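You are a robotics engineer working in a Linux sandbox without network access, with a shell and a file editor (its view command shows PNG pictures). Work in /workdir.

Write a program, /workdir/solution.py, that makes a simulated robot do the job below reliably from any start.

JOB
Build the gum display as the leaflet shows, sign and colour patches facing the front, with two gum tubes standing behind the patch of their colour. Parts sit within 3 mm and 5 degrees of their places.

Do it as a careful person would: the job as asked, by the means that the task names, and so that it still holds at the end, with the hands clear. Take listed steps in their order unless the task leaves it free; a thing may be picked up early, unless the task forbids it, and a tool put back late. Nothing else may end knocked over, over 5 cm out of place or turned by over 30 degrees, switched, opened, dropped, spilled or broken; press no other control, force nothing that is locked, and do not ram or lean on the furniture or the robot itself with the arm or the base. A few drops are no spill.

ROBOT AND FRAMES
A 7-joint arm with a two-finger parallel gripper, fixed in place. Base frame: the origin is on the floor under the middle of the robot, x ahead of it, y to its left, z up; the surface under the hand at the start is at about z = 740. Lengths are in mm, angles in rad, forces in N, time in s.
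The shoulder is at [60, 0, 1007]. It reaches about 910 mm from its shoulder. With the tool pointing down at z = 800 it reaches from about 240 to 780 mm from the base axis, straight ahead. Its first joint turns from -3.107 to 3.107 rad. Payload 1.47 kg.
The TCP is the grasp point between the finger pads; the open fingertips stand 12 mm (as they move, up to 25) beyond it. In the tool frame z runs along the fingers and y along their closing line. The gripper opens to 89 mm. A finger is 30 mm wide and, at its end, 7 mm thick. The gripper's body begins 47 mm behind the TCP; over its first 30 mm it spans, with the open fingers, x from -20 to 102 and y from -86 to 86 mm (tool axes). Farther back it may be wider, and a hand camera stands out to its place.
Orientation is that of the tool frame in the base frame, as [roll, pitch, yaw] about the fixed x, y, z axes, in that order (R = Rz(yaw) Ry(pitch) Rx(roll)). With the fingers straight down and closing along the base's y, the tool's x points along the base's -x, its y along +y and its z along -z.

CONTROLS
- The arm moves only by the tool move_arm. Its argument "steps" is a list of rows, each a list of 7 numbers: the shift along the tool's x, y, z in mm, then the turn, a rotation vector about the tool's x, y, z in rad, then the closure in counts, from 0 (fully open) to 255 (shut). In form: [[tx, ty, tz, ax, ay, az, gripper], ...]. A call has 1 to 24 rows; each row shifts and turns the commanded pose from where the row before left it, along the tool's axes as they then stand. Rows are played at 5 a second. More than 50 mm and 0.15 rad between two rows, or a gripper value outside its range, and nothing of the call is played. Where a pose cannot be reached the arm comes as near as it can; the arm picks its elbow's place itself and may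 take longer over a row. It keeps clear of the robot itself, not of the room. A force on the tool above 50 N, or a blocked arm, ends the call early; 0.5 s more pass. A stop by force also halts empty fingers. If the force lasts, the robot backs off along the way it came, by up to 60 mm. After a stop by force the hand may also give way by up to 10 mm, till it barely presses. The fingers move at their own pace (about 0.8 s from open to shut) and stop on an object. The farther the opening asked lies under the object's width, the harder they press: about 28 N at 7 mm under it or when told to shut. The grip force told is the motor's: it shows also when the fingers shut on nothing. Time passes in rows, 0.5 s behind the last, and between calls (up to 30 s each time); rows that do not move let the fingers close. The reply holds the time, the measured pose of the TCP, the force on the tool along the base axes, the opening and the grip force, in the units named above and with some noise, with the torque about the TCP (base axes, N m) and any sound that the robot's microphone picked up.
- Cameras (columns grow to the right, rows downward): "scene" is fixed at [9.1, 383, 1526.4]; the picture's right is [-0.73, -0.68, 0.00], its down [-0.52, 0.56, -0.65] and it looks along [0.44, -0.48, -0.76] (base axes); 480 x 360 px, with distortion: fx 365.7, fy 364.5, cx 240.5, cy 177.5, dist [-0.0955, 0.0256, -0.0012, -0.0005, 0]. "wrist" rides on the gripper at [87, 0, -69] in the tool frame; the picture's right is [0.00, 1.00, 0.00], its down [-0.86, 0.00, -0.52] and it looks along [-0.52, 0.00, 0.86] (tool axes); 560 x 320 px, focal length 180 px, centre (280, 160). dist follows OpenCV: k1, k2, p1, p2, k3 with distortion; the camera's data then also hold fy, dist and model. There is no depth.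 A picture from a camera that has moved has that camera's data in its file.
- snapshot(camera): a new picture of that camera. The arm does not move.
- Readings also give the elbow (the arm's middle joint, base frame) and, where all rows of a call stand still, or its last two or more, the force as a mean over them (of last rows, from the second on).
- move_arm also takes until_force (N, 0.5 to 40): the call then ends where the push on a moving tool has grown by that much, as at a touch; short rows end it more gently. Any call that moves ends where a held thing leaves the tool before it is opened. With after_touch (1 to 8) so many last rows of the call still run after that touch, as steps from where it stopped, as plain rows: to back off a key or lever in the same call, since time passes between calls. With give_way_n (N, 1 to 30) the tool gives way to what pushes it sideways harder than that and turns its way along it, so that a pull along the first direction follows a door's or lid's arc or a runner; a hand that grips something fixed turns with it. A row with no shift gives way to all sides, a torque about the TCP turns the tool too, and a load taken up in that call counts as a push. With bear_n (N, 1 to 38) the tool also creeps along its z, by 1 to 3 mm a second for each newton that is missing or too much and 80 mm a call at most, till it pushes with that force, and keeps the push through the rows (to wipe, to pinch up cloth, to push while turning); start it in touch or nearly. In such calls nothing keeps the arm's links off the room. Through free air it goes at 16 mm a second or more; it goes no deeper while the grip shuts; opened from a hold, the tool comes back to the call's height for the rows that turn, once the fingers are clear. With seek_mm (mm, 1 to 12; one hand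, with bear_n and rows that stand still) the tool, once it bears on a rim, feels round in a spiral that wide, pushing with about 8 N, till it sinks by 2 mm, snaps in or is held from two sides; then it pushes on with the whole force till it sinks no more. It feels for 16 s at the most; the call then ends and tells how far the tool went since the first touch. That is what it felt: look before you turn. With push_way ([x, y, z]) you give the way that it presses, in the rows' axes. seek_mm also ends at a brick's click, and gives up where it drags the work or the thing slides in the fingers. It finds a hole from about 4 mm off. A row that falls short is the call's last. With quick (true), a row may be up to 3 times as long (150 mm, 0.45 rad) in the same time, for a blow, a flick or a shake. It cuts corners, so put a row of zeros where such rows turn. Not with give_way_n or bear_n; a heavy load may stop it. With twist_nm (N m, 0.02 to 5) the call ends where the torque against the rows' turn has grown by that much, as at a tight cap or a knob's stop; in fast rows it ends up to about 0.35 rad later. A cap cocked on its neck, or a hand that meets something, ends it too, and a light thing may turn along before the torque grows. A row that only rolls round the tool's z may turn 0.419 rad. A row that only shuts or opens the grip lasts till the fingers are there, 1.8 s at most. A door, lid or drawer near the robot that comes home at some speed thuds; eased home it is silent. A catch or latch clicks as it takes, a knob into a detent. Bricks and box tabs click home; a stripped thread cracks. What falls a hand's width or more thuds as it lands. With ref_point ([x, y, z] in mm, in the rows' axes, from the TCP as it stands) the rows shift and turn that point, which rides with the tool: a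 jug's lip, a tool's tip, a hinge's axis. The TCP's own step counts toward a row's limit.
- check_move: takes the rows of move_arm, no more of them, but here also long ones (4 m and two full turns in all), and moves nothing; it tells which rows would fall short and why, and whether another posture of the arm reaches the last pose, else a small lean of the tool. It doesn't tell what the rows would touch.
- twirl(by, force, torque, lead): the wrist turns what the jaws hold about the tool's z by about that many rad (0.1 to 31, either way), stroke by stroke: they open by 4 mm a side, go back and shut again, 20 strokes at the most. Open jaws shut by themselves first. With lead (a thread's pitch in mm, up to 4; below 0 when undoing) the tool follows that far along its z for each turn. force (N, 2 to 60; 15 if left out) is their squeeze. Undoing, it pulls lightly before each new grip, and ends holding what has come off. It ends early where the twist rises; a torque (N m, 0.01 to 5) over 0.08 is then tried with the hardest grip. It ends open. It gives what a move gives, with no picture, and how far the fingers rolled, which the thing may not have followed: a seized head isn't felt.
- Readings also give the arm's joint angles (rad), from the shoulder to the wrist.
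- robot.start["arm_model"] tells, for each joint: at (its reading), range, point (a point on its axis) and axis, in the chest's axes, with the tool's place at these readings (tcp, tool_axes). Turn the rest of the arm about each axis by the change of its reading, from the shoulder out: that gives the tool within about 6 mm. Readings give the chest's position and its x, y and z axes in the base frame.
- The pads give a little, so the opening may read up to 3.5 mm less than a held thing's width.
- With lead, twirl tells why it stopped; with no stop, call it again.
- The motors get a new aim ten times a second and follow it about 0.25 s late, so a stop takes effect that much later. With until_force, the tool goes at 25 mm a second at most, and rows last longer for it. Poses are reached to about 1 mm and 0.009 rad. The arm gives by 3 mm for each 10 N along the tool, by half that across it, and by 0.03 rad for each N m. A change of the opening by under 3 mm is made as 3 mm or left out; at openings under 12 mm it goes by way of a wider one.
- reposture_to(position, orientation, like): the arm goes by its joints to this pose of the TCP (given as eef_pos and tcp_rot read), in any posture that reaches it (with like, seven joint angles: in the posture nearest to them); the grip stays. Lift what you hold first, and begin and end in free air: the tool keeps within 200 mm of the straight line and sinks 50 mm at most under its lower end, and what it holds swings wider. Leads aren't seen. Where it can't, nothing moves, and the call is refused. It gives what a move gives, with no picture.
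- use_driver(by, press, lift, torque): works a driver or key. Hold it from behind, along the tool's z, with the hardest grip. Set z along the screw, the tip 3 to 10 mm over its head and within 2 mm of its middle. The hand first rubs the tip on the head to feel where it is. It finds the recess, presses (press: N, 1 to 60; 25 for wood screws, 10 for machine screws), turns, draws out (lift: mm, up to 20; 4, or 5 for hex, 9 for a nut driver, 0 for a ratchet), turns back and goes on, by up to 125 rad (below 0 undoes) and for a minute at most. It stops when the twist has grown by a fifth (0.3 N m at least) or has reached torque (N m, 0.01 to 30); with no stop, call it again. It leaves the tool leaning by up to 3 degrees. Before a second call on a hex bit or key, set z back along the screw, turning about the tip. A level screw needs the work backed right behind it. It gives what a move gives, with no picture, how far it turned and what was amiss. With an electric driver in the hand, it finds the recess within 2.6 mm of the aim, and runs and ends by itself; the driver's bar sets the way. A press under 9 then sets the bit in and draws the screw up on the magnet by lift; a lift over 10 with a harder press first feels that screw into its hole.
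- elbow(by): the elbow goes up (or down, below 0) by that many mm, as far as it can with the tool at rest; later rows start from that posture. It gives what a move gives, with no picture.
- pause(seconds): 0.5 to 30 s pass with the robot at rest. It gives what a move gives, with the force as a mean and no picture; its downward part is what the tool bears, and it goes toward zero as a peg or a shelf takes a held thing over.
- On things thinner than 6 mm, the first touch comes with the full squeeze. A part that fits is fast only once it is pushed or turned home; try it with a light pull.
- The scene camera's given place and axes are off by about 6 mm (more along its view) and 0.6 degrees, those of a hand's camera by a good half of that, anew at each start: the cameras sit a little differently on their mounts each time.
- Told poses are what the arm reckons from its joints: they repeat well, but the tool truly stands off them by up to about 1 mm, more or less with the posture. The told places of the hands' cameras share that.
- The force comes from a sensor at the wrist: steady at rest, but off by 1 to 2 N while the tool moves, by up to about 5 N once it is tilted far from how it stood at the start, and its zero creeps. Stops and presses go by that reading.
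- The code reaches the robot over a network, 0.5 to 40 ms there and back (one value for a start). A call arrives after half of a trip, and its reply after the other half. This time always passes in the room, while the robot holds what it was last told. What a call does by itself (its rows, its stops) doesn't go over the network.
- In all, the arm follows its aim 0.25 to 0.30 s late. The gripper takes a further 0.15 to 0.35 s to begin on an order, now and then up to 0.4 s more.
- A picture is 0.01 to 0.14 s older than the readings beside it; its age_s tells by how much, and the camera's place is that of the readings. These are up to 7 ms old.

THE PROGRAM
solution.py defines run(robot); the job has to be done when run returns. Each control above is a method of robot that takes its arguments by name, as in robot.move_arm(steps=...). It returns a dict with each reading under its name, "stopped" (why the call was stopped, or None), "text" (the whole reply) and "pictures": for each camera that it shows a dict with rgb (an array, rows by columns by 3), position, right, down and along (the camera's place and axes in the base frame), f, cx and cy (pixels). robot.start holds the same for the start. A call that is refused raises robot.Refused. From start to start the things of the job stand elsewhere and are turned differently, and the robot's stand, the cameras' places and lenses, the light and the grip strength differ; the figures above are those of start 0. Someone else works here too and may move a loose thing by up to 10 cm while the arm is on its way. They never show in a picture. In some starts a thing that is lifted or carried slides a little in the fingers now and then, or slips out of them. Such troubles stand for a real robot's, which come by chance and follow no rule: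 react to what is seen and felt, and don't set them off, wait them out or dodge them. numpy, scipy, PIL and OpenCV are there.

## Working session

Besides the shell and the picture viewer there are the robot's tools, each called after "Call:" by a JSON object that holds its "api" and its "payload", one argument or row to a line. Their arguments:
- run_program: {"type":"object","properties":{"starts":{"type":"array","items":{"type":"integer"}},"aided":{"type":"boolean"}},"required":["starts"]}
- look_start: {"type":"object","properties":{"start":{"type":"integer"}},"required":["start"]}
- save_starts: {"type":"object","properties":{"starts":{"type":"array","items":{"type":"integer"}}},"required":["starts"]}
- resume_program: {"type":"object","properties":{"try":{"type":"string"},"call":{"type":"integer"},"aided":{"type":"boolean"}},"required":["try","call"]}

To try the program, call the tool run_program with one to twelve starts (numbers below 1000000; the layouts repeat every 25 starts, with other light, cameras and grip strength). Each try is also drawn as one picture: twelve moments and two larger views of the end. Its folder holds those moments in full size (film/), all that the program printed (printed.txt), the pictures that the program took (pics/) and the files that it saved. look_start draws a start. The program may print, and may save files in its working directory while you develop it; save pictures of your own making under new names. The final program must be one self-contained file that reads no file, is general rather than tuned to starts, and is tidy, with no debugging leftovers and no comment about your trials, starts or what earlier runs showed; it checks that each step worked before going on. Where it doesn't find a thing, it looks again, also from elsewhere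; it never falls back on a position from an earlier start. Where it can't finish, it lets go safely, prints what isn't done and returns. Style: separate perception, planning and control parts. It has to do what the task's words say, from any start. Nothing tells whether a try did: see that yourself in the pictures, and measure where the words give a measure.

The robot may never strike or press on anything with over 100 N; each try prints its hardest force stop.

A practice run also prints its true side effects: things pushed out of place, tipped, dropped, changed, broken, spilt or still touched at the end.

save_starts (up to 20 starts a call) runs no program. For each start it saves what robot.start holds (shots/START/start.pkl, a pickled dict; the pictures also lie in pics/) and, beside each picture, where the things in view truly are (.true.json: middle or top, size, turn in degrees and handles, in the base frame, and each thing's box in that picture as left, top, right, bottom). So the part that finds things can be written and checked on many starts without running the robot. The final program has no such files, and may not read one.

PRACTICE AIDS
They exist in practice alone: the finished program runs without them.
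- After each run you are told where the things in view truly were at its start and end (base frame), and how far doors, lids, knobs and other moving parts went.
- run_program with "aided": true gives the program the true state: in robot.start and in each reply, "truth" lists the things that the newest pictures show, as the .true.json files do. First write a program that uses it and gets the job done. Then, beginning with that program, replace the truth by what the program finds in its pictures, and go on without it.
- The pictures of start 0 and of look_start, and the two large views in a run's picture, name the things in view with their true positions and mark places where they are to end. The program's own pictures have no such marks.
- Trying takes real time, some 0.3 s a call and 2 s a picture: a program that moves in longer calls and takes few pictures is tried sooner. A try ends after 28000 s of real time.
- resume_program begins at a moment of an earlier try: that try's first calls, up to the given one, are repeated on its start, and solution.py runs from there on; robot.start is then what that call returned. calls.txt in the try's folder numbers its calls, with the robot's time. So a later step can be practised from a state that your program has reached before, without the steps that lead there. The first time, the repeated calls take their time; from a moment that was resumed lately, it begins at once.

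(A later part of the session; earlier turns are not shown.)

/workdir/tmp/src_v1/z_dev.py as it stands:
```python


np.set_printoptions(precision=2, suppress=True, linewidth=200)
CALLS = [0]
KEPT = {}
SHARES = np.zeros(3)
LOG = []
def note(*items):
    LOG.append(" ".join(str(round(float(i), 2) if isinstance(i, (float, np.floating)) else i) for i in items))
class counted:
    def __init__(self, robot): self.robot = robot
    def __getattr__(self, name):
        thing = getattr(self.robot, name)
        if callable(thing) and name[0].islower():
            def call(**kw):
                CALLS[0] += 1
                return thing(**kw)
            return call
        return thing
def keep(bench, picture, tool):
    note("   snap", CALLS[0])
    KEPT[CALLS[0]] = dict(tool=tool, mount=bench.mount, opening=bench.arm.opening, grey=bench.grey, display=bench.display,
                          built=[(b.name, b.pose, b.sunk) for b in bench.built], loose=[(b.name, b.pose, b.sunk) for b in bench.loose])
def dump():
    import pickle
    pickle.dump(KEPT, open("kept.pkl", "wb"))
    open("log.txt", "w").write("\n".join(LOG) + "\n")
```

```bash
cd /workdir; cat src/e_arm.py src/f_bench.py
```

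```text
# ======================================================================================
# Control
# ======================================================================================

SHUT = 255
OPENINGS, CLOSURES = (0, 11.9, 22.7, 36.7, 54, 72.1, FULL_OPENING), (SHUT, 220, 190, 150, 100, 50, 0)
PARKING_LEVEL = 1080.0
PLAIN_POSTURE = (-0.3, 0.0, 2.0, 0.0, 1.4, 0.0)  # of all joints but the first


def closure_for(opening):
    return float(np.interp(opening, OPENINGS, CLOSURES))


def opening_for(closure):
    return float(np.interp(closure, CLOSURES[::-1], OPENINGS[::-1]))


def nearest_on(path, tool):
    """The pose on the path that the tool has got to; the tool's own if it has left the path."""
    poses = [nudged(before, share * offset(before, after))
             for before, after in zip(path, path[1:]) for share in np.linspace(0, 1, 11)]
    misses = [np.linalg.norm(offset(tool, other) * np.repeat([1, 100], 3)) for other in poses]
    return poses[np.argmin(misses)] if min(misses) < 2.5 else tool


class Arm:
    """Moves the tool along paths of poses and keeps track of what it was told."""

    def __init__(self, robot):
        self.robot = robot
        self.reading = robot.start
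        self.aim = self.tool
        self.closure = closure_for(self.opening)
        self.grip_width = 0.0  # of what the fingers hold

    @property
    def tool(self):
        return pose(self.reading["eef_pos"], Rotation.from_euler("xyz", self.reading["tcp_rot"]).as_matrix())

    @property
    def opening(self):
        return self.reading["gripper_width"]

    def order(self, control, **arguments):
        try:
            return control(**arguments)
        except self.robot.Refused as refusal:
            raise Setback(f"the robot refused an order: {refusal}") from refusal

    def rows(self, path):
        """Rows for the path, rounded as the robot takes them, and the poses that they lead through."""
        rows, poses = [], [self.aim]
        for target in path:
            twist = offset(poses[-1], target)
            twist = np.r_[twist[:3].round(1), twist[3:].round(3)]
            rows.append([*map(float, twist), self.closure])
            poses.append(nudged(poses[-1], twist))
        return rows, poses

    def play(self, path, **options):
        """Follows the path; False if it was stopped on the way."""
        for first in range(0, len(path), 24):
            rows, poses = self.rows(path[first:first + 24])
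            self.reading = self.order(self.robot.move_arm, steps=rows, **options)
            stopped = self.reading["stopped"]
            log_reading(self)  #DEV
            stopped = stopped or np.linalg.norm(offset(self.tool, poses[-1]) * np.repeat([1, 100], 3)) > 20
            self.aim = nearest_on(poses, self.tool) if stopped else poses[-1]
            if self.opening < 0.5 * self.grip_width:
                self.grip_width = 0.0
                raise Dropped("it slipped out of the fingers")
            if stopped:
                return False
        return True

    def reaches(self, *poses):
        """Whether the tool can go to these poses, one after another."""
        path = []
        for before, after in zip((self.aim,) + poses, poses):
            path += between(before, after, (1 / 3, 2 / 3, 1))
        with suppress(Setback):
            return "every row is in reach" in self.order(self.robot.check_move, steps=self.rows(path)[0])["text"]
        return False

    def unwind(self):
        """Goes high over the bench and takes a plain posture there, with all joints far from their ends."""
        self.move(shifted(self.aim, Z * max(PARKING_LEVEL - self.aim[2, 3], 0)))
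        angle = azimuth(self.aim)
        rotation = Rotation.from_matrix(tool_turn(angle + np.pi)).as_euler("xyz")
        position = turn(Z * angle) @ (420, 0, PARKING_LEVEL)
        with suppress(Setback):
            self.reading = self.order(self.robot.reposture_to, position=position.tolist(), orientation=rotation.tolist(),
                                      like=[float(angle), *PLAIN_POSTURE])
        note("unwound", self.reading["joint angles"], self.reading["stopped"])  #DEV
        self.aim = self.tool

    def path(self, poses, stride):
        return [stop for before, after in zip((self.aim,) + poses, poses) for stop in way(before, after, stride)]

    def move(self, *poses, stride=42.0):
        """Goes through free air by way of the poses and comes to rest at the last."""
        if not self.play(self.path(poses, stride) + [poses[-1]] * 2):
            self.rest(4)
            raise Setback("the arm was stopped on its way")
        error = offset(self.tool, poses[-1])
        if np.linalg.norm(error[:3]) > 1.3 or np.abs(error[3:]).max() > 0.009:
            note("move error", error * [1, 1, 1, 1e3, 1e3, 1e3])  #DEV
            self.aim = self.tool
            self.play(self.path(poses[-1:], stride) + [poses[-1]] * 2)

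    def feel(self, *poses, stride=2.0, force=4.0):
        """Goes slowly by way of the poses till the tool touches something; False if it did."""
        return self.play(self.path(poses, stride), until_force=force)

    def shift(self, shift, stride=2.0, force=4.0):
        """Feels its way straight along the shift."""
        return self.feel(shifted(self.aim, shift), stride=stride, force=force)

    def hop(self, target):
        """Lifts the tool off what it rests on, takes it over the target and feels its way down to it."""
        lifted = shifted(self.aim, 3 * Z)
        self.feel(lifted, shifted(target, Z * (lifted[2, 3] - target[2, 3])), stride=1.5, force=15)
        self.feel(target, force=6)

    def seek(self):
        """Pushes down on what the tool rests on and feels round for a way in."""
        self.play([self.aim] * 2, bear_n=8, seek_mm=4, push_way=[*map(float, -self.aim[2, :3])])
        self.aim = self.tool

    def rest(self, rows=2):
        self.play([self.aim] * rows)

    def open_to(self, opening):
        self.closure, self.grip_width = closure_for(opening), 0.0
        self.rest(3)
        note("   opened", opening, self.opening, np.array(self.reading["joint angles"]))  #DEV

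    def grip(self, width):
        """Shuts the fingers; False if they did not stop on something of that width."""
        self.closure = SHUT
        self.rest(3)
        note("   closed", self.opening, self.reading["finger_force"], self.reading["force"])  #DEV
        if abs(self.opening - width) > 0.15 * width + 1:
            return False
        self.grip_width = width
        return True

    def line_up(self, goal, points):
        """Brings points that ride with the tool as near to their level place as the motors' steps allow."""
        best, least = None, np.inf
        for _ in range(4):
            tool = self.tool
            misses = (carry(goal, points) - carry(tool, points))[:, :2]
            worst = np.linalg.norm(misses, axis=1).max()
            if worst < least:
                best, least = self.aim, worst
            if least < 0.5:
                return
            spin = turn(Z * 0.7 * wrapped(tool_yaw(goal) - tool_yaw(tool)))
            self.play([pose(self.aim[:3, 3] + [*0.7 * misses.mean(axis=0), 0], spin @ self.aim[:3, :3])] * 3)
        note("   line up", least)  #DEV
        self.play([best] * 3)


# ======================================================================================
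# The job: keeping track of the bench
# ======================================================================================

MAT_LEVEL = 747.0
KIT = [step.name for step in building_steps() + stocking_steps(FLAVOURS)]


def kit_without(bodies):
    names = list(KIT)
    for body in bodies:
        names.remove(body.name)
    return names


class Bench:
    """What is known of the bench, and the looking by which it is kept up to date."""

    def __init__(self, robot, arm):
        self.robot, self.arm = robot, arm
        self.mount = inverse(arm.tool) @ told_place(robot.start["pictures"]["wrist"])
        self.grey = None
        self.display = None
        self.base = Body("base", BASE, pose(), -5)
        self.built = []    # the parts that are in place, in the display's frame
        self.loose, self.racks = [], []
        self.held = None   # the part in the fingers, in the tool's frame
        self.stray = None  # a part that has left the fingers and not been seen since, where it is thought to be

    @property
    def mat(self):
        return self.display[2, 3] - BASE_HEIGHT

    def assembly(self):
        return [] if self.display is None else moved([self.base] + self.built, pose(), self.display)

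    def things(self, but=None):
        return [body for body in self.assembly() + self.loose + [self.stray] if body and body is not but]

    def obstacles(self, but=None):
        return self.things(but) + self.racks

    def way_to(self, start, end, held):
        load = [hand(pose(), FULL_OPENING)] + [held] * bool(held)
        return route(start, end, load, self.things(), MAT_LEVEL + 85)

    def travel(self, end):
        self.arm.move(*self.way_to(self.arm.aim, end, self.held))

    # Taking pictures

    def snap(self):
        picture = self.robot.snapshot(camera="wrist")["pictures"]["wrist"]
        keep(self)  #DEV
        tool = self.arm.tool
        return View(picture, tool @ self.mount, hand(tool, self.arm.opening), self.grey)

    def look(self, target, distance, stances):
        """A view of the target from the first stance (yaw and lean) that the arm can take, or None."""
        for share, (yaw, lean) in product((1, 1.25), stances):
            camera = tool_turn(yaw, lean) @ self.mount[:3, :3]
            tool = pose(target - share * distance * camera[:, 2], camera) @ inverse(self.mount)
            opening = opening_for(self.arm.closure)
            if self.display is None or clear_of_bench(tool, opening, self.display):
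                if hand_room(tool, opening, self.obstacles()) > 12:
                    if self.arm.reaches(*self.way_to(self.arm.aim, tool, self.held)):
                        self.travel(tool)
                        return self.snap()
        return None

    def look_down(self, target, distance):
        yaw = np.arctan2(target[1], target[0]) if self.display is None else heading(self.display)
        return self.look(target, distance, [(yaw + np.pi + spin, lean) for spin in (0, 1.2, -1.2) for lean in (0.4, 0.15)])

    def look_at_front(self, frame, point, distance):
        stances = [(heading(frame) + spin, lean) for lean in (0, -0.25) for spin in (0.7, -0.7, 0, 1.0, -1.0)]
        return self.look(carry(frame, point), distance, stances)

    def look_round(self, target):
        """Views of the target from several sides."""
        self.arm.closure = closure_for(FULL_OPENING)
        yaw = np.arctan2(target[1], target[0]) + np.pi
        views = [self.look(target, 270, [(yaw + spin, lean), (yaw + 0.6 * spin, lean + 0.15)])
                 for spin, lean in ((-2, 0.1), (0, 0.5), (0, 0.0), (2, 0.1))]
        return [view for view in views if view]

    # Finding the display

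    def spot_base(self, target):
        """The rough pose of the base, but for a half turn, if it lies near the target."""
        view = self.look_down(target, 410)
        guesses = Chart([view], target, 300, cell=3).candidates(BASE, target[2], 3) if view else []
        fits = [locate([view], self.base.at(guess), [], 12, 4) for guess in guesses]
        note("base", [(round(float(f.support), 2), f.count) for f in fits])  #DEV
        return max(fits, key=lambda result: result.count, default=None)

    def find_display(self):
        """Looks where the scene camera sees a likely base, then all over the bench."""
        level = MAT_LEVEL + BASE_HEIGHT
        picture = self.robot.snapshot(camera="scene")["pictures"]["scene"]
        chart = Chart([View(picture, told_place(picture))], 350 * X, 600, cell=5)
        targets = [guess[:3, 3] for guess in chart.candidates(BASE, level, 1)]
        targets += [turn(Z * angle) @ (520, 0, level) for angle in (0, 0.6, -0.6, 1.2, -1.2, 1.8, -1.8)]
        for target in targets:
            best = self.spot_base(target)
            if best and best.support > 0.6 and best.count > 80 and self.measure_display(best.pose):
                return
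        raise Trouble("the display's base was not found")

    def measure_display(self, rough):
        """Looks at the base from all sides, which also tells how the camera sits on the hand."""
        sightings, views = [], []
        for yaw, lean in ((np.pi, 0.4), (np.pi / 2, 0.4), (np.pi / 2, 0), (np.pi, 0), (-np.pi / 2, 0), (-np.pi / 2, 0.4)):
            view = self.look(carry(rough, 10 * X), 275 - 70 * lean, [(heading(rough) + yaw, lean)])
            if not view:
                continue
            if not sightings:
                turns = [locate([view], self.base.at(guess), [], 9, 4) for guess in (rough, rough @ BASE_TURNED)]
                note("turns", [(round(float(f.support), 2), f.count) for f in turns])  #DEV
                rough = max(turns, key=lambda result: result.count).pose
            near = locate([view], self.base.at(rough), [], 9, 4).pose
            seen = fit([view], [self.base.at(near)], [], near, np.repeat([10, 0.03], 3))
            if seen.support > 0.6:
                sightings.append((view.hand.pose, seen))
                views.append(view)
        if len(sightings) < 4:
            return False
        self.grey = mat_colour(views, rough)
        self.mount, self.display = calibrate(sightings, self.mount, rough)
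        note("display", self.display[:3, 3], np.degrees(heading(self.display)), "grey", self.grey)  #DEV
        return True

    def track(self, view, point):
        """Sets the display's pose by this view, most exactly at the given point of it; False if it isn't seen."""
        bodies = self.assembly()
        scenery = self.things()[len(bodies):] + moved([self.held] * bool(self.held), pose(), view.hand.pose)
        shifts, yaws = np.linspace(-10, 10, 17), np.linspace(-0.04, 0.04, 9)
        starts = self.display, search([view], bodies, scenery, self.display, {0: shifts, 1: shifts, 5: yaws}, 20)
        spread = (4, 4, 2, 0.005, 0.005, 0.015)
        result = max((fit([view], bodies, scenery, self.display, spread, start, (3, 2, 1.2)) for start in starts),
                     key=lambda result: result.count)
        seen, known = carry(result.pose, point), carry(self.display, point)
        seen += (seen - view.eye) * (known - seen)[2] / (seen - view.eye)[2]
        note("   display", (seen - known) @ self.display[:3, :3], wrapped(heading(result.pose) - heading(self.display)) * 1e3, result.support, result.count)  #DEV
        if result.support > 0.5:
            self.display = upright(seen, heading(result.pose)) @ pose(-point)
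        return result.support > 0.5

    def find_display_again(self):
        """Looks for the display from above when it is not where it was."""
        former, best = self.display, self.spot_base(self.display[:3, 3])
        view = self.snap()
        for guess in [former] + ([best.pose, best.pose @ BASE_TURNED] if best else []):
            self.display = upright((*guess[:2, 3], former[2, 3]), heading(guess))
            if abs(wrapped(heading(guess) - heading(former))) < 1.5 and self.track(view, np.zeros(3)):
                return
        self.display = former
        raise Setback("the display was not found again")

    # Finding the parts

    def add_loose(self, part):
        """Notes a part that was found; one that looks the same from behind is taken to face the front."""
        if part.stands and part.shape.period < 4 and part.pose[:3, 0] @ self.display[:3, 0] < 0:
            part.pose = part.pose @ HALF_TURN
        note("found", part.name, offset(self.display, part.pose) * [1, 1, 1, 57.3, 57.3, 57.3], part.centre)  #DEV
        self.loose.append(part)

    def survey(self, spots, distance):
        """Looks down at the spots and adds the standing parts that aren't known yet, the tallest first."""
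        views = [view for spot in spots if (view := self.look_down(spot, distance))]
        middle = np.mean(spots, axis=0)
        chart = Chart(views, middle, np.abs(spots - middle).max() + 140)
        for name in sorted(kit_without(self.built + self.loose), key=lambda name: -SHAPES[name].size[2]):
            if views and (part := chart.find(name, self.mat, self.things())):
                self.add_loose(part)
                self.racks += [rack_under(part)] * (part.sunk > 2)

    def survey_bench(self, stagger=0.0):
        """Surveys the bench in lines across the display; a stagger puts them between the first ones."""
        columns = np.arange(-270 - 90 * stagger, 361 + 90 * stagger - 90, 180)
        lines = [[(x + 65 * stagger, y, 30) for y in columns[::(-1) ** row]] for row, x in enumerate((20, -110, -240))]
        self.survey(carry(self.display, np.vstack(lines)), 265 - 35 * stagger)

    def search_near(self, former, point):
        """Looks round the point for a part that may lie in any way, and adds it; False if it isn't there."""
        for _ in range(2):
            views = self.look_round(np.array([*point[:2], max(point[2], self.mat + 30)]))
            part = views and find_fallen(views, former, self.obstacles(self.stray), np.array([*point[:2], self.mat]))
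            if not part:
                return False
            point, last_point = part.centre, point
            if np.linalg.norm((point - last_point)[:2]) < 70:
                break
        self.add_loose(replace(part, sunk=footing(part.name)[1] if part.stands else -1))
        return True

    def search_everywhere(self, former):
        """Searches the bench for a part that may lie in any way, nearest to its former place first."""
        spots = carry(self.display, [(x, y, 0) for x in (20, -170) for y in (-400, -200, 0, 200, 400)])
        spots = sorted(spots, key=lambda spot: np.linalg.norm(spot - former.centre))
        return any(self.search_near(former, spot) for spot in spots)

    def find_stray(self):
        if self.stray and not self.search_near(self.stray, self.stray.centre):
            self.search_everywhere(self.stray)
        self.stray = None

    def find(self, name, point):
        """The loose part of that name nearest to the point, a fallen one first; looks again if none is known."""
        searches = (lambda: None, lambda: self.survey_bench(1), self.survey_bench,
                    lambda: self.search_everywhere(Body(name, SHAPES[name], pose(point))))
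        for look_again in searches:
            look_again()
            if parts := [body for body in self.loose if body.name == name]:
                return min(parts, key=lambda body: (body.stands, np.linalg.norm(body.position - point)))
        raise Trouble(f"no {name} was found")

    def read_front(self, part, height, read):
        """Looks at the part's faces in turn till one can be read, and takes that one as its front."""
        for distance in (210, 210, 260, 260):
            view = self.look_at_front(part.pose, height * Z, distance)
            if view and (reading := read(view, part, self.things(part))):
                return reading
            part.pose = part.pose @ HALF_TURN
        return None

    # Checking

    def sight(self, view, body):
        """The fit of a body that should rest where it was last seen."""
        frame = pose(body.position)
        span = np.linalg.norm((body.corners - body.position)[:, :2], axis=1).max()
        spread = (1.5, 1.5, 0.1, 0.002, 0.002, min(1.5 / span, 0.03) if body.shape.period or not body.stands else 1e-4)
        result = fit([view], [body], self.things(body), frame, spread, reaches=(4, 2.5, 1.5))
        note("   see", body.name, offset(frame, result.pose) * [1, 1, 1, 1e3, 1e3, 1e3], result.support, result.count, result.expected, SHARES)  #DEV
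        return replace(result, pose=moved([body], frame, result.pose)[0].pose)

    def confirm(self, part):
        """Checks that the part and its free-standing neighbours are where they were; finds them again if not."""
        view = self.snap()
        seen = self.sight(view, part)
        gone = [part] * (seen.support < (0.55 if part.stands else 0.4))
        for body in nearby(self.loose, part.position, 190):
            if body is not part and body.sunk < 2:
                result = self.sight(view, body)
                gone += [body] * (result.expected > 25 and result.support < 0.3)
        part.pose = seen.pose
        for body in gone:
            note("gone", body.name, body.position)  #DEV
            self.loose.remove(body)
            count = len(self.loose)
            if body.stands:
                self.survey(np.array([*body.position[:2], self.mat + 50]) + extruded(circle(75, 4), 2, 0), 250)
            if len(self.loose) == count:
                self.search_near(body, body.centre)
        return not gone

    def sight_held(self, view, held, slack):
        """A held part as this view shows it, in the tool's frame; it may be off along the pads by the slack."""
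        tool = view.hand.pose
        body = held.at(tool @ held.pose)
        frame = upright(body.position, tool_yaw(tool))
        length = np.abs((body.corners - body.position) @ frame[:3, 0]).max()
        result = fit([view], [body], self.things(), frame, (slack, 1, 0.1, 0.004, 0.06 / length, 0.006),
                     reaches=(4, 2.5, 1.5, 1.2))
        note("   held", offset(frame, result.pose) * [1, 1, 1, 1e3, 1e3, 1e3], result.support, result.count)  #DEV
        return moved([body], frame, inverse(tool) @ result.pose)[0]

    def sight_placed(self, step):
        """Whether the part that was let go shows at its goal, and how far beside it."""
        view = None
        if step.body.kind == "sign":
            view = self.look_at_front(self.display, step.mouth, 260)
        elif step.body.kind == "tube":
            view = self.look_down(carry(self.display, step.place + TUBE_HEIGHT * Z), 200)
        view = view or self.snap()
        self.track(view, step.mouth)
        self.stray = body = step.body.at(self.display @ step.goal)
        spread = (*np.maximum(step.play, 0.5), 0.5, 0.005, 0.005, 0.005 * bool(step.shape.period) + 1e-4)
        result = fit([view], [body], self.things(body), body.pose, spread, reaches=(4, 2.5, 1.5))
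        note("   placed", offset(body.pose, result.pose) * [1, 1, 1, 1e3, 1e3, 1e3], result.support, result.count, SHARES)  #DEV
        return result.support > 0.5, offset(body.pose, result.pose)[:2] * step.free
```

```bash
cd /workdir; cat src/g_job.py src/z_dev.py
```

```text
# ======================================================================================
# The job: handling the parts
# ======================================================================================

PROBES = (0.9, -0.9, 1.8, -1.8, 2.7, -2.7, 3.6, -3.6, 0.0)  # beside the aim, when a part misses its slot


class Job:
    """Takes the leaflet's steps in their order."""

    def __init__(self, robot):
        self.arm = Arm(robot)
        self.bench = Bench(robot, self.arm)
        self.colours = None     # of the low wall's patches, from left to right
        self.grasp = None       # the latest one, with the part where it was taken from
        self.grip_view = None   # of the held part as it was gripped
        self.gripped = None     # the held part as it was gripped, in the tool's frame
        self.slide = 0.0        # how far it has slid down since

    def run(self):
        bench = self.bench
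        self.arm.unwind()
        bench.find_display()
        bench.survey_bench()
        if TESTS: return dev_tests(self)  #DEV
        for step in building_steps():
            self.take_step(step)
        for step in stocking_steps(self.colours):
            self.take_step(step)
        for step, body in zip(building_steps() + stocking_steps(self.colours), list(bench.built)):
            if step.free.any():  # these may have been nudged since
                bench.built.remove(body)
                bench.loose.append(body.at(bench.display @ body.pose))
                self.take_step(step)

    def take_step(self, step):
        note("=====", step.name, np.array(step.place), "call", CALLS[0])  #DEV
        for _ in range(14):
            try:
                self.try_step(step)
                return
            except Dropped as setback:
                print(f"{step.name}: {setback}")
                self.note_loss()
            except Setback as setback:
                print(f"{step.name}: {setback}")
                note("SETBACK", setback)  #DEV
        raise Trouble(f"the {step.name} could not be put in place")

    def try_step(self, step):
        bench = self.bench
        if bench.held:
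            self.set_down(self.grasp.part.pose)
        bench.find_stray()
        part = bench.find(step.name, carry(bench.display, step.place))
        if step.holds(part, bench.display):
            bench.loose.remove(part)
            bench.stray = part
            home = abs(part.position[2] - carry(bench.display, step.place)[2]) < 1.5
        else:
            self.pick(part, step)
            home = self.insert(step)
        self.check(step, home)
        bench.stray = None
        bench.built.append(step.body)

    def note_loss(self):
        """Takes it that the held part lies under the hand, and takes the hand up."""
        arm, bench = self.arm, self.bench
        note("DROPPED at", arm.tool[:3, 3], "from", self.grasp.part.position)  #DEV
        if bench.held:
            part = bench.held.at(arm.tool @ bench.held.pose)
            bench.held, bench.stray = None, part.at(shifted(part.pose, Z * (bench.mat - part.corners[:, 2].min())))
        arm.shift(40 * Z, 10, force=10)

    # Picking up

    def first_reachable(self, moves, entry):
        """The first of the pairs of a grasp and a goal that the arm can carry out, or None."""
        in_reach = lru_cache(maxsize=None)(lambda grasp: self.arm.reaches(grasp.above, grasp.tool))
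        for grasp, goal in islice((move for move in islice(moves, 3000) if in_reach(move[0])), 100):
            seat, held = goal @ grasp.hold, grasp.part.at(inverse(grasp.hold))
            carrying = self.bench.way_to(grasp.tool, shifted(seat, Z * (entry + 30)), held)
            if self.arm.reaches(grasp.above, grasp.tool, *carrying, seat):
                note("grasp", CALLS[0], grasp.hold[:3, 3], "width", grasp.width, "from", grasp.tool[:3, 2], "to", seat[:3, 2], goal[:3, 2], getattr(grasp, "rooms", ""))  #DEV
                return grasp, goal
        return None

    def face_front(self, part):
        """Reads a standing part's print, if it has one, and turns its frame to suit; False if it can't be read."""
        if part.name == "low wall":
            self.colours = self.bench.read_front(part, PATCH_HEIGHT, read_patches)
            return bool(self.colours)
        if part.kind == "sign":
            reading = self.bench.read_front(part, 45, read_print)
            if reading == "inverted":
                part.pose = part.pose @ part.shape.turned(np.pi * X)
            return reading == "upright"
        return True

    def pick(self, part, step):
        """Takes the part in a way that suits its place; where that can't be done, sets it down elsewhere first."""
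        bench, others = self.bench, self.bench.obstacles(part)
        if part.stands and self.face_front(part):
            goal = bench.display @ step.goal @ pose(Y * step.sidestep)
            if move := self.first_reachable(roomy_moves(part, GRIPS[part.kind], goal, others, bench.mount), step.entry):
                self.take(part, move[0])
                return
        self.arm.unwind()
        goals = list(resting_poses(part, bench.racks, bench.things(part), bench.display))
        move = self.first_reachable(homeward_moves(part, goals, others, bench.display), 20)
        if not move:
            raise Trouble(f"the hand has no room to take the {part.name}")
        self.take(part, move[0])
        self.set_down(move[1])
        raise Setback("it had to be moved before it could be taken the right way")

    def take(self, part, grasp):
        """Takes a last look at the part, grips it, sees how the fingers hold it, and lifts it."""
        arm, bench = self.arm, self.bench
        arm.closure = closure_for(grasp.opening)
        bench.travel(grasp.above)
        part.pose = grasp.part.pose
        if not bench.confirm(part):
            raise Setback("things have been moved")
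        bench.loose.remove(part)
        bench.stray = part
        self.grasp = grasp = replace(grasp, part=part)
        arm.feel(shifted(grasp.above, -11 * way_out(grasp.tool)), grasp.tool, stride=4, force=6)
        arm.rest()
        note("   at grasp", offset(grasp.tool, arm.tool) * [1, 1, 1, 1e3, 1e3, 1e3])  #DEV
        if arm.tool[2, 3] > grasp.tool[2, 3] + 4 or not arm.grip(grasp.width):
            self.let_go(grasp.opening)
            raise Setback("the fingers did not close on it")
        along_pads = offset(grasp.tool, arm.tool) * (1, 0, 1, 0, 1, 0)
        held = replace(part, pose=inverse(nudged(grasp.hold, along_pads)), sunk=part.sunk + 2 * part.stands)
        bench.stray, self.grip_view, self.slide = None, bench.snap(), 0.0
        bench.held = self.gripped = replace(bench.sight_held(self.grip_view, held, 1.0), sunk=-1)
        if not arm.shift(26 * way_out(arm.aim), 4, force=15):
            arm.feel(grasp.tool)
            self.let_go(grasp.opening)
            raise Setback("it did not come free")

    def let_go(self, opening):
        """Opens the fingers and takes the hand up, gently till the fingertips are over the part."""
        arm, bench = self.arm, self.bench
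        if bench.held:
            bench.held, bench.stray = None, bench.held.at(arm.tool @ bench.held.pose)
        arm.open_to(opening)
        direction = way_out(arm.aim)
        rise = bench.stray.corners[:, 2].max() + 2 - hand(arm.tool, opening).corners[:, 2].min()
        arm.shift(direction * max(rise, 5) / direction[2], 5, force=10)
        arm.move(shifted(arm.aim, 22 * Z))

    # Putting down

    def follow_slide(self, view):
        """Brings the held part's pose up to date; True if it has slid in the fingers since the last look."""
        slide = slide_between(self.grip_view, view, self.gripped) if self.grasp.part.stands else 0.0
        if abs(slide - self.slide) < 1.5:
            return False
        self.slide = slide
        self.bench.held = self.gripped.at(shifted(self.gripped.pose, -slide * self.grip_view.hand.pose[2, :3]))
        return True

    def seat(self, goal):
        """The tool's pose when the held part is at the goal."""
        return goal @ inverse(self.bench.held.pose)

    def gap(self, goal):
        return self.arm.tool[2, 3] - self.seat(goal)[2, 3]

    def hover(self, goal, height):
        """Carries the held part to a height over its goal, and gives the view from there."""
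        self.bench.travel(shifted(self.seat(goal), (height + 22) * Z))
        for _ in range(3):
            self.arm.feel(shifted(self.seat(goal), height * Z), stride=4)
            self.arm.rest()
            view = self.bench.snap()
            if not self.follow_slide(view):
                break
        return view

    def lower(self, goal, step):
        """Lowers the held part to its goal, feeling for the way in where it is caught; gives the height left."""
        arm, seat = self.arm, self.seat(goal)
        above = shifted(seat, Z * (step.entry + 4))
        if arm.feel(above):
            arm.rest()
            arm.line_up(above, feet(self.bench.held, seat))
        level, aside = shifted(arm.aim, -self.gap(goal) * Z), goal[:3, 1] * step.sidestep
        bottom = shifted(level, aside - (self.slide + 6) * Z)
        arm.feel(*[shifted(level, 30 * Z), shifted(level, 24 * Z + aside)] * bool(step.sidestep), bottom,
                 force=4 if step.free.all() else 8)
        note("   gap", self.gap(goal), arm.reading["force"], offset(seat, arm.tool) * [1, 1, 1, 1e3, 1e3, 1e3])  #DEV
        if self.gap(goal) > step.shortfall:
            self.follow_slide(self.bench.snap())
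        for probe in PROBES * (not step.free.any()):
            if self.gap(goal) > max(step.entry - 6, step.shortfall):
                arm.hop(shifted(bottom, probe * unit(np.cross(seat[:3, 1], Z))))
                note("   PROBE", probe, self.gap(goal), offset(seat, arm.tool) * [1, 1, 1, 1e3, 1e3, 1e3])  #DEV
        before = np.inf
        while step.shortfall < self.gap(goal) < before - 1.5 and not step.free.all():
            before = self.gap(goal)
            arm.seek()
            note("   SEEK gap", self.gap(goal), arm.reading["force"], offset(seat, arm.tool) * [1, 1, 1, 1e3, 1e3, 1e3])  #DEV
            if np.linalg.norm((arm.tool - seat)[:2, 3]) > 4.5:
                break
        return self.gap(goal)

    def set_down(self, goal):
        """Puts the held part down outside the display and lets go."""
        part = self.bench.held.at(goal)
        if abs(part.corners[:, 2].min() - self.bench.mat - RACK_FLOOR) < 2:
            step = Step(part.name, (0, 0, 0), footing(part.name)[1])
        else:
            step = Step(part.name, (0, 0, 0), 3, (3, 3))
        self.hover(goal, step.entry + 10)
        self.lower(goal, step)
        self.let_go(self.grasp.opening)

    def insert(self, step):
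        """Puts the held part in its place and lets go; False if it may not have gone all the way down."""
        arm, bench = self.arm, self.bench
        for _ in range(3):
            view = self.hover(bench.display @ step.goal, step.entry + 8)
            if not bench.track(view, step.mouth):
                bench.find_display_again()
                continue
            bench.held = bench.sight_held(view, bench.held, 0.01 if self.slide else 0.2)
            gap = self.lower(bench.display @ step.goal, step)
            if gap < step.shortfall:
                self.let_go(self.grasp.release)
                return step.free.all() or abs(gap) < 2.5 and not self.slide
            arm.shift(Z * max(view.hand.pose[2, 3] - arm.aim[2, 3], 3), 3, force=15)
        raise Setback("it does not go in")

    # Checking

    def check(self, step, home):
        """Makes sure that a part that was let go sits in its place, by sight and, in doubt, by touch."""
        for _ in range(4):
            seen, miss = self.bench.sight_placed(step)
            if not (seen and home) and not self.press_home():
                raise Setback("it does not sit in its place")
            if not seen or np.linalg.norm(miss) < 1.3 or not self.set_right(step, miss):
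                return
            home = True

    def grasp_in_place(self, style):
        """A grasp in that style on the part that was let go, as it stands in its place; None if there is none."""
        part = self.bench.stray
        grasps = grasps_in_place(part, replace(GRIPS[part.kind], **style), self.bench.obstacles(part))
        return next((grasp for grasp in grasps if self.arm.reaches(grasp.above, grasp.tool)), None)

    def press_home(self):
        """Presses on the top of the part that was let go; False if the top isn't where it belongs."""
        arm, bench, grasp = self.arm, self.bench, self.grasp_in_place(TOUCHING)
        if not grasp:
            return False
        arm.closure = SHUT
        bench.travel(grasp.above)
        touched = not arm.feel(shifted(grasp.tool, -8 * Z), force=6)
        room = clearance(hand(arm.tool, 0), [bench.stray])
        note("   PRESS", touched, room)  #DEV
        arm.move(grasp.above)
        return touched and abs(room) < 2.5

    def set_right(self, step, miss):
        """Moves a part that stands beside its place by that miss; False if the hand has no room for it."""
        arm, bench, grasp = self.arm, self.bench, self.grasp_in_place(SHALLOW if step.free.all() else {})
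        note("   SET RIGHT", miss, bool(grasp))  #DEV
        if not grasp:
            return False
        start = shifted(grasp.tool, bench.display[:3, :2] @ miss)
        arm.closure = closure_for(grasp.opening)
        bench.travel(shifted(start, Z * (grasp.depth + 12)))
        if arm.feel(start) and arm.grip(grasp.width):
            end = shifted(nudged(grasp.tool, offset(start, arm.tool) * (1, 0, 1, 0, 1, 0)), 3 * Z)
            arm.feel(shifted(start, 3 * Z), end, stride=1.5, force=15)
            arm.rest()
            arm.line_up(end, [(0, 0, fingertip(grasp.width))])
            note("   shifted", offset(end, arm.tool) * [1, 1, 1, 1e3, 1e3, 1e3])  #DEV
            arm.shift(-4.5 * Z, 1, force=3)
        self.let_go(grasp.release)
        return True

    def stand_down(self):
        """Puts back what the fingers still hold, or else sets it down under the hand, and takes the hand clear."""
        with suppress(Trouble):
            if self.bench.held:
                self.set_down(self.grasp.part.pose)
        with suppress(Trouble):
            if self.arm.grip_width:
                self.arm.shift(-300 * Z, 5)
                self.let_go(self.grasp.opening)
        with suppress(Trouble):
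            self.arm.shift(100 * Z, 20, force=10)


def run(robot):
    robot = counted(robot)  #DEV
    job = Job(robot)
    try:
        job.run()
    except Trouble as trouble:
        print(f"Not finished: {trouble}. Not in place: {', '.join(kit_without(job.bench.built))}.")
    finally:
        dump()  #DEV
        job.stand_down()
        dump()  #DEV


np.set_printoptions(precision=2, suppress=True, linewidth=200)
CALLS = [0]
KEPT = {}
SHARES = np.zeros(3)
LOG = []
TRUTH = [None]
def note(*items):
    LOG.append(" ".join(str(round(float(i), 2) if isinstance(i, (float, np.floating)) else i) for i in items))
class counted:
    def __init__(self, robot): self.robot = robot
    def __getattr__(self, name):
        thing = getattr(self.robot, name)
        if callable(thing) and name[0].islower():
            def call(**kw):
                CALLS[0] += 1
                reply = thing(**kw)
                if name == "snapshot": TRUTH[0] = reply.get("truth")
                return reply
            return call
        return thing
def log_reading(arm):
    r = arm.reading
    if any(w in r["text"].lower() for w in ("heard", "thud", "sound", "click")): note("SOUND", CALLS[0], r["text"][-300:].replace("\n", " | "))
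    if r["stopped"]:
        why = r["stopped"].replace("the force on the tool changed by as much as was asked", "touch").split("; the commanded")[0]
        note("   stopped:", CALLS[0], why[:160], arm.tool[:3, 3], r["force"], arm.opening)
def keep(bench):
    note("   snap", CALLS[0])
    KEPT[CALLS[0]] = dict(tool=bench.arm.tool, mount=bench.mount, opening=bench.arm.opening, grey=bench.grey, display=bench.display, truth=TRUTH[0],
                          built=[(b.name, b.pose, b.sunk) for b in bench.built], loose=[(b.name, b.pose, b.sunk) for b in bench.loose],
                          racks=[(b.name, b.pose) for b in bench.racks], stray=bench.stray and (bench.stray.name, bench.stray.pose), held=bench.held and (bench.held.name, bench.held.pose))
def dump():
    import pickle
    pickle.dump(KEPT, open("kept.pkl", "wb"))
    open("log.txt", "w").write("\n".join(LOG) + "\n")
class Done(Exception): pass
def dev_tests(job):
    arm, bench = job.arm, job.bench
    steps = building_steps() + stocking_steps(FLAVOURS)
    for name, point, roll, yaw in TESTS:
        step = next(s for s in steps if s.name == name)
        first = [True]
        def insert(step):
            if first[0]:
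                first[0] = False
                frame = bench.display @ upright(np.array(point) - BASE_HEIGHT * Z, yaw) @ pose((0, 0, 0), turn(np.array(roll)))
                bench.travel(job.seat(frame))
                arm.open_to(FULL_OPENING); arm.rest(4)
                raise Dropped("TEST DROP")
            job.set_down(job.grasp.part.pose)
            bench.find_stray()
            raise Done()
        job.insert = insert
        try:
            job.take_step(step)
        except Done:
            print("RECOVERED", name, CALLS[0])
        except Trouble as trouble:
            print("FAILED", name, trouble, CALLS[0]); job.stand_down(); bench.stray = None
        dump()
TESTS = []
```

```bash
cd /workdir; ls runs | tail; for s in 0 6; do echo == $s; cat runs/027_start$s/log.txt | cut -c1-220 | head -90; done
```

```text
024_start23
024_start4
024_start6
024_start9
025_start16
025_start6
026_start0
026_start6
027_start0
027_start6
== 0
unwound [-0.801, -0.332, -0.087, 2.049, -0.033, 1.424, -0.077] None
move error [ 1.34  1.21  1.58 -6.07 -1.   -1.22]
   snap 7
base [(0.98, 162), (0.9, 151), (0.9, 151)]
   snap 10
turns [(0.99, 240), (0.85, 211)]
move error [-1.44  0.21 -0.62 -4.75 -3.    0.39]
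   snap 14
   snap 17
   snap 20
   snap 23
   snap 26
calibration [-0.11 -0.99  2.88  4.73 -2.21  0.42] rms 0.38
display [495.57 -44.47 769.8 ] 0.08 grey [98.17 95.18 91.1 ]
   snap 29
   snap 32
   snap 35
   snap 38
   snap 41
   snap 44
   snap 47
   snap 50
   snap 53
   snap 56
   snap 59
   snap 62
    sign post [541.71 146.27 751.88] -0.62 0.87 158
    sign post [541.64 146.27 751.91] 179.76 0.84 155
    sign post [541.08 226.64 751.87] 3.39 0.6 150
found sign post [ 46.41 190.67 -17.92   0.01  -0.01  -0.7 ] [541.7  146.26 819.38]
    sign post [541.17 226.59 751.89] 2.47 0.61 139
    sign post [541.37 226.39 751.94] 179.5 0.71 176
    sign post [541.96 174.87 751.8 ] -174.99 0.07 16
found sign post [ 46.19 270.8  -17.86   0.    -0.02  -0.58] [541.35 226.39 819.44]
    side panel [ 483.42 -349.97  752.45] 0.08 0.92 321
    side panel [ 483.04 -235.21  752.49] -0.07 0.87 309
    side panel [ 467.85 -235.22  751.5 ] 0.99 0.35 153
found side panel [ -12.59 -305.49  -17.34    0.04   -0.01   -0.  ] [ 483.41 -350.01  801.45]
    side panel [ 483.04 -235.21  752.49] -0.07 0.87 309
    side panel [ 467.85 -235.22  751.5 ] 0.99 0.35 153
    side panel [ 482.78 -238.47  751.81] 170.72 0.35 107
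found side panel [ -12.8  -190.72  -17.3     0.02    0.01   -0.15] [ 483.05 -235.23  801.49]
    teal gum tube [ 359.06 -198.37  748.29] -0.0 0.91 202
    teal gum tube [ 290.98 -266.74  748.02] 0.0 0.97 128
    teal gum tube [ 228.46 -426.88  747.81] 0.0 0.1 16
found teal gum tube [-204.91 -221.98  -21.8     0.     -0.01   -0.08] [ 290.97 -266.74  786.02]
    orange gum tube [ 298.82 -112.38  748.14] -0.0 0.95 238
    orange gum tube [ 359.14 -334.81  748.24] 0.0 0.95 206
    orange gum tube [338.29 241.72 747.82] 0.0 0.23 62
found orange gum tube [-196.84  -67.63  -21.68    0.     -0.     -0.08] [ 298.83 -112.38  786.14]
    purple gum tube [ 359.3  -266.57  748.05] 0.0 0.85 190
    purple gum tube [ 290.86 -334.95  748.04] -0.0 0.83 151
    purple gum tube [ 294.94 -301.63  747.78] -0.0 0.17 27
found purple gum tube [-136.58 -221.91  -21.75    0.03    0.02   -0.08] [ 359.32 -266.59  786.05]
    white gum tube [ 359.12 -130.38  748.19] -0.0 0.97 258
    white gum tube [ 281.08 -195.56  748.11] -0.0 0.93 177
    white gum tube [685.75  85.   747.77] -0.0 0.3 57
found white gum tube [-136.57  -85.71  -21.62    0.03   -0.06   -0.08] [ 359.09 -130.39  786.19]
    teal gum tube [ 359.06 -198.37  748.29] -0.0 0.91 202
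    teal gum tube [ 228.46 -426.88  747.81] 0.0 0.1 16
    teal gum tube [ 288.79 -235.61  747.8 ] -0.0 0.15 25
found teal gum tube [-136.73 -153.71  -21.52    0.01   -0.03   -0.08] [ 359.04 -198.38  786.29]
    orange gum tube [ 359.14 -334.81  748.24] 0.0 0.95 205
    orange gum tube [338.29 241.72 747.82] 0.0 0.23 62
    orange gum tube [374.43 247.17 747.79] -0.0 0.25 65
found orange gum tube [-136.84 -290.15  -21.56    0.     -0.01   -0.08] [ 359.14 -334.81  786.24]
    purple gum tube [ 290.86 -334.95  748.04] -0.0 0.83 151
    purple gum tube [ 294.94 -301.63  747.78] -0.0 0.17 27
    purple gum tube [ 347.67 -239.16  747.81] -0.0 0.09 15
found purple gum tube [-205.12 -290.19  -21.77    0.03   -0.02   -0.08] [ 290.85 -334.97  786.04]
    white gum tube [ 281.08 -195.56  748.11] -0.0 0.93 177
    white gum tube [685.75  85.   747.77] -0.0 0.3 57
    white gum tube [138.69  32.68 747.76] -0.0 0.29 24
found white gum tube [-214.7  -150.79  -21.71    0.02   -0.03   -0.08] [ 281.06 -195.57  786.11]
    tall wall [318.65 158.26 751.81] 0.13 0.89 308
    tall wall [318.65 158.23 751.82] -179.88 0.88 304
    tall wall [359.51 157.6  752.04] 0.11 0.56 356
found tall wall [-176.63  202.97  -18.01    0.06    0.01    0.05] [318.66 158.22 788.81]
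    header sign [395.11 157.58 751.72] 0.08 0.95 423
    header sign [395.11 157.61 751.71] -179.89 0.94 413
    header sign [395.19 150.46 751.68] 0.12 0.62 384
found header sign [-100.18  202.19  -18.09    0.01    0.      0.  ] [395.11 157.57 787.72]
    medium wall [356.85 157.89 752.32] 0.09 0.86 445
    medium wall [356.85 157.75 752.32] -179.91 0.82 439
    medium wall [356.97 110.11 752.23] -179.88 0.44 302
found medium wall [-138.44  202.55  -17.49    0.02    0.01    0.  ] [356.85 157.88 784.32]
    lane divider [ 483.   -311.62  751.77] 0.15 0.88 254
    lane divider [ 483.2  -197.11  751.9 ] 0.26 0.9 236
    lane divider [ 471.53 -311.24  751.65] 0.84 0.4 184
found lane divider [ -12.58 -152.62  -17.9    -0.     -0.      0.18] [ 483.2 -197.1  775.9]
== 6
unwound [-0.021, -0.4, -0.003, 2.11, 0.0, 1.431, 0.0] None
move error [ 0.83  2.12  0.79 -3.02  4.    3.39]
   snap 7
base [(0.98, 165), (0.9, 153), (0.9, 153)]
   snap 10
turns [(0.98, 237), (0.85, 210)]
   snap 13
   snap 16
   snap 19
   snap 22
   snap 25
calibration [-1.1   2.22  7.2  -3.31  1.83 -1.07] rms 0.54
display [488.05 352.92 770.35] 44.77 grey [85.04 83.64 82.79]
   snap 28
   snap 31
   snap 34
   snap 37
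move error [-0.38 -1.18 -1.05 -0.87 -3.    0.64]
   snap 41
   snap 44
   snap 47
   snap 50
   snap 53
   snap 56
   snap 59
   snap 62
    sign post [386.55 519.63 752.37] 45.62 0.75 141
    sign post [368.17 540.17 752.35] 49.34 0.12 46
    sign post [329.93 576.38 752.29] 47.74 0.66 157
found sign post [ 45.34 189.85 -17.88   0.03  -0.05   0.86] [386.52 519.6  819.87]
    sign post [366.23 541.57 752.35] 51.19 0.07 20
    sign post [329.92 576.39 752.29] 47.79 0.65 154
    sign post [634.38 197.26 752.32] 137.72 0.17 38
found sign post [ 45.11 270.03 -17.93   0.02  -0.07   3.03] [329.88 576.36 819.79]
    side panel [613.55 209.21 752.87] 44.8 0.75 288
    side panel [694.4  127.88 752.65] 44.94 0.86 292
    side panel [681.74 118.75 752.29] 47.43 0.37 115
found side panel [ -11.96 -305.08  -17.84    0.03   -0.05    0.17] [694.38 127.86 801.65]
    side panel [613.55 209.21 752.87] 44.8 0.75 288
    side panel [602.64 198.04 752.1 ] 45.09 0.31 134
    side panel [615.16 205.88 752.28] -144.66 0.34 107
found side panel [ -12.09 -190.41  -17.57    0.03   -0.02    0.04] [613.56 209.2  801.87]
    teal gum tube [499.69 148.02 748.71] 0.0 0.9 196
    teal gum tube [499.74  51.29 748.48] 0.0 0.84 116
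    teal gum tube [ 569.47 -105.2   748.36] 0.0 0.08 15
found teal gum tube [-136.01 -153.67  -21.76    0.09   -0.01  -44.77] [499.71 147.99 786.71]
    orange gum tube [395.85 158.36 748.54] -0.0 0.81 182
    orange gum tube [595.76  51.47 748.61] -0.0 0.91 196
    orange gum tube [114.87 670.71 748.43] -0.0 0.31 74
found orange gum tube [-135.79 -289.87  -21.92    0.03   -0.02  -44.77] [595.76  51.47 786.61]
    purple gum tube [547.77  99.76 748.67] -0.0 0.95 200
    purple gum tube [556.84  -2.95 748.49] 0.0 0.81 144
    purple gum tube [518.07 116.56 748.37] -0.0 0.07 20
found purple gum tube [-135.86 -221.79  -21.83    0.04   -0.01  -44.77] [547.77  99.76 786.67]
    white gum tube [451.69 195.97 748.55] 0.0 0.94 251
    white gum tube [451.63  99.66 748.5 ] 0.0 0.92 169
    white gum tube [268.76  44.67 748.34] -0.0 0.26 21
found white gum tube [-136.33  -85.82  -21.89    0.06   -0.    -44.77] [451.7  195.95 786.55]
    teal gum tube [499.74  51.29 748.48] 0.0 0.86 116
    teal gum tube [ 569.47 -105.2   748.36] 0.0 0.08 15
    teal gum tube [481.22  79.25 748.35] 0.0 0.08 13
found teal gum tube [-204.1  -222.38  -22.04    0.04   -0.01  -44.77] [499.74  51.28 786.48]
    orange gum tube [395.85 158.36 748.54] -0.0 0.81 182
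    orange gum tube [114.87 670.71 748.43] -0.0 0.31 74
    orange gum tube [780.92  -5.95 748.34] -0.0 0.16 41
found orange gum tube [-202.46  -73.2   -21.92    0.02   -0.    -44.77] [395.85 158.37 786.54]
    purple gum tube [556.84  -2.95 748.49] 0.0 0.81 144
    purple gum tube [519.79 112.81 748.37] -0.0 0.1 16
    purple gum tube [541.03 129.48 748.34] -0.0 0.08 18
found purple gum tube [-201.75 -301.1   -22.07    0.08   -0.01  -44.77] [556.85  -2.97 786.49]
    white gum tube [451.63  99.66 748.5 ] 0.0 0.92 169
    white gum tube [268.76  44.67 748.34] -0.0 0.26 21
    white gum tube [196.43 474.64 748.41] 0.0 0.37 87
found white gum tube [-204.2  -154.15  -21.99    0.04   -0.01  -44.77] [451.63  99.66 786.5 ]
    tall wall [220.57 371.1  752.47] 44.91 0.79 280
    tall wall [248.81 400.52 752.68] 44.83 0.54 341
    tall wall [254.17 337.44 752.4 ] 44.97 0.42 205
found tall wall [-177.1   201.27  -17.85    0.05   -0.03    0.14] [220.58 371.08 789.47]
    header sign [274.55 424.66 752.38] 44.83 0.89 392
    header sign [280.23 418.84 752.33] 44.89 0.56 346
    header sign [260.22 438.96 752.32] 44.89 0.5 330
found header sign [-101.05  201.29  -17.92    0.03   -0.03    0.06] [274.55 424.65 788.38]
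    medium wall [247.53 397.72 752.45] 44.89 0.76 421
    medium wall [281.28 363.85 752.33] 44.88 0.42 291
    medium wall [238.69 406.61 752.31] 44.91 0.47 352
found medium wall [-139.21  201.19  -17.87    0.1     0.      0.12] [247.57 397.7  784.45]
    lane divider [666.66 154.54 752.35] 44.94 0.85 244
    lane divider [586.69 236.05 752.4 ] 45.11 0.9 233
    lane divider [582.61 231.78 752.17] 45.16 0.53 210
found lane divider [ -12.26 -152.43  -18.03    0.02   -0.03    0.34] [586.68 236.05 776.4 ]
```

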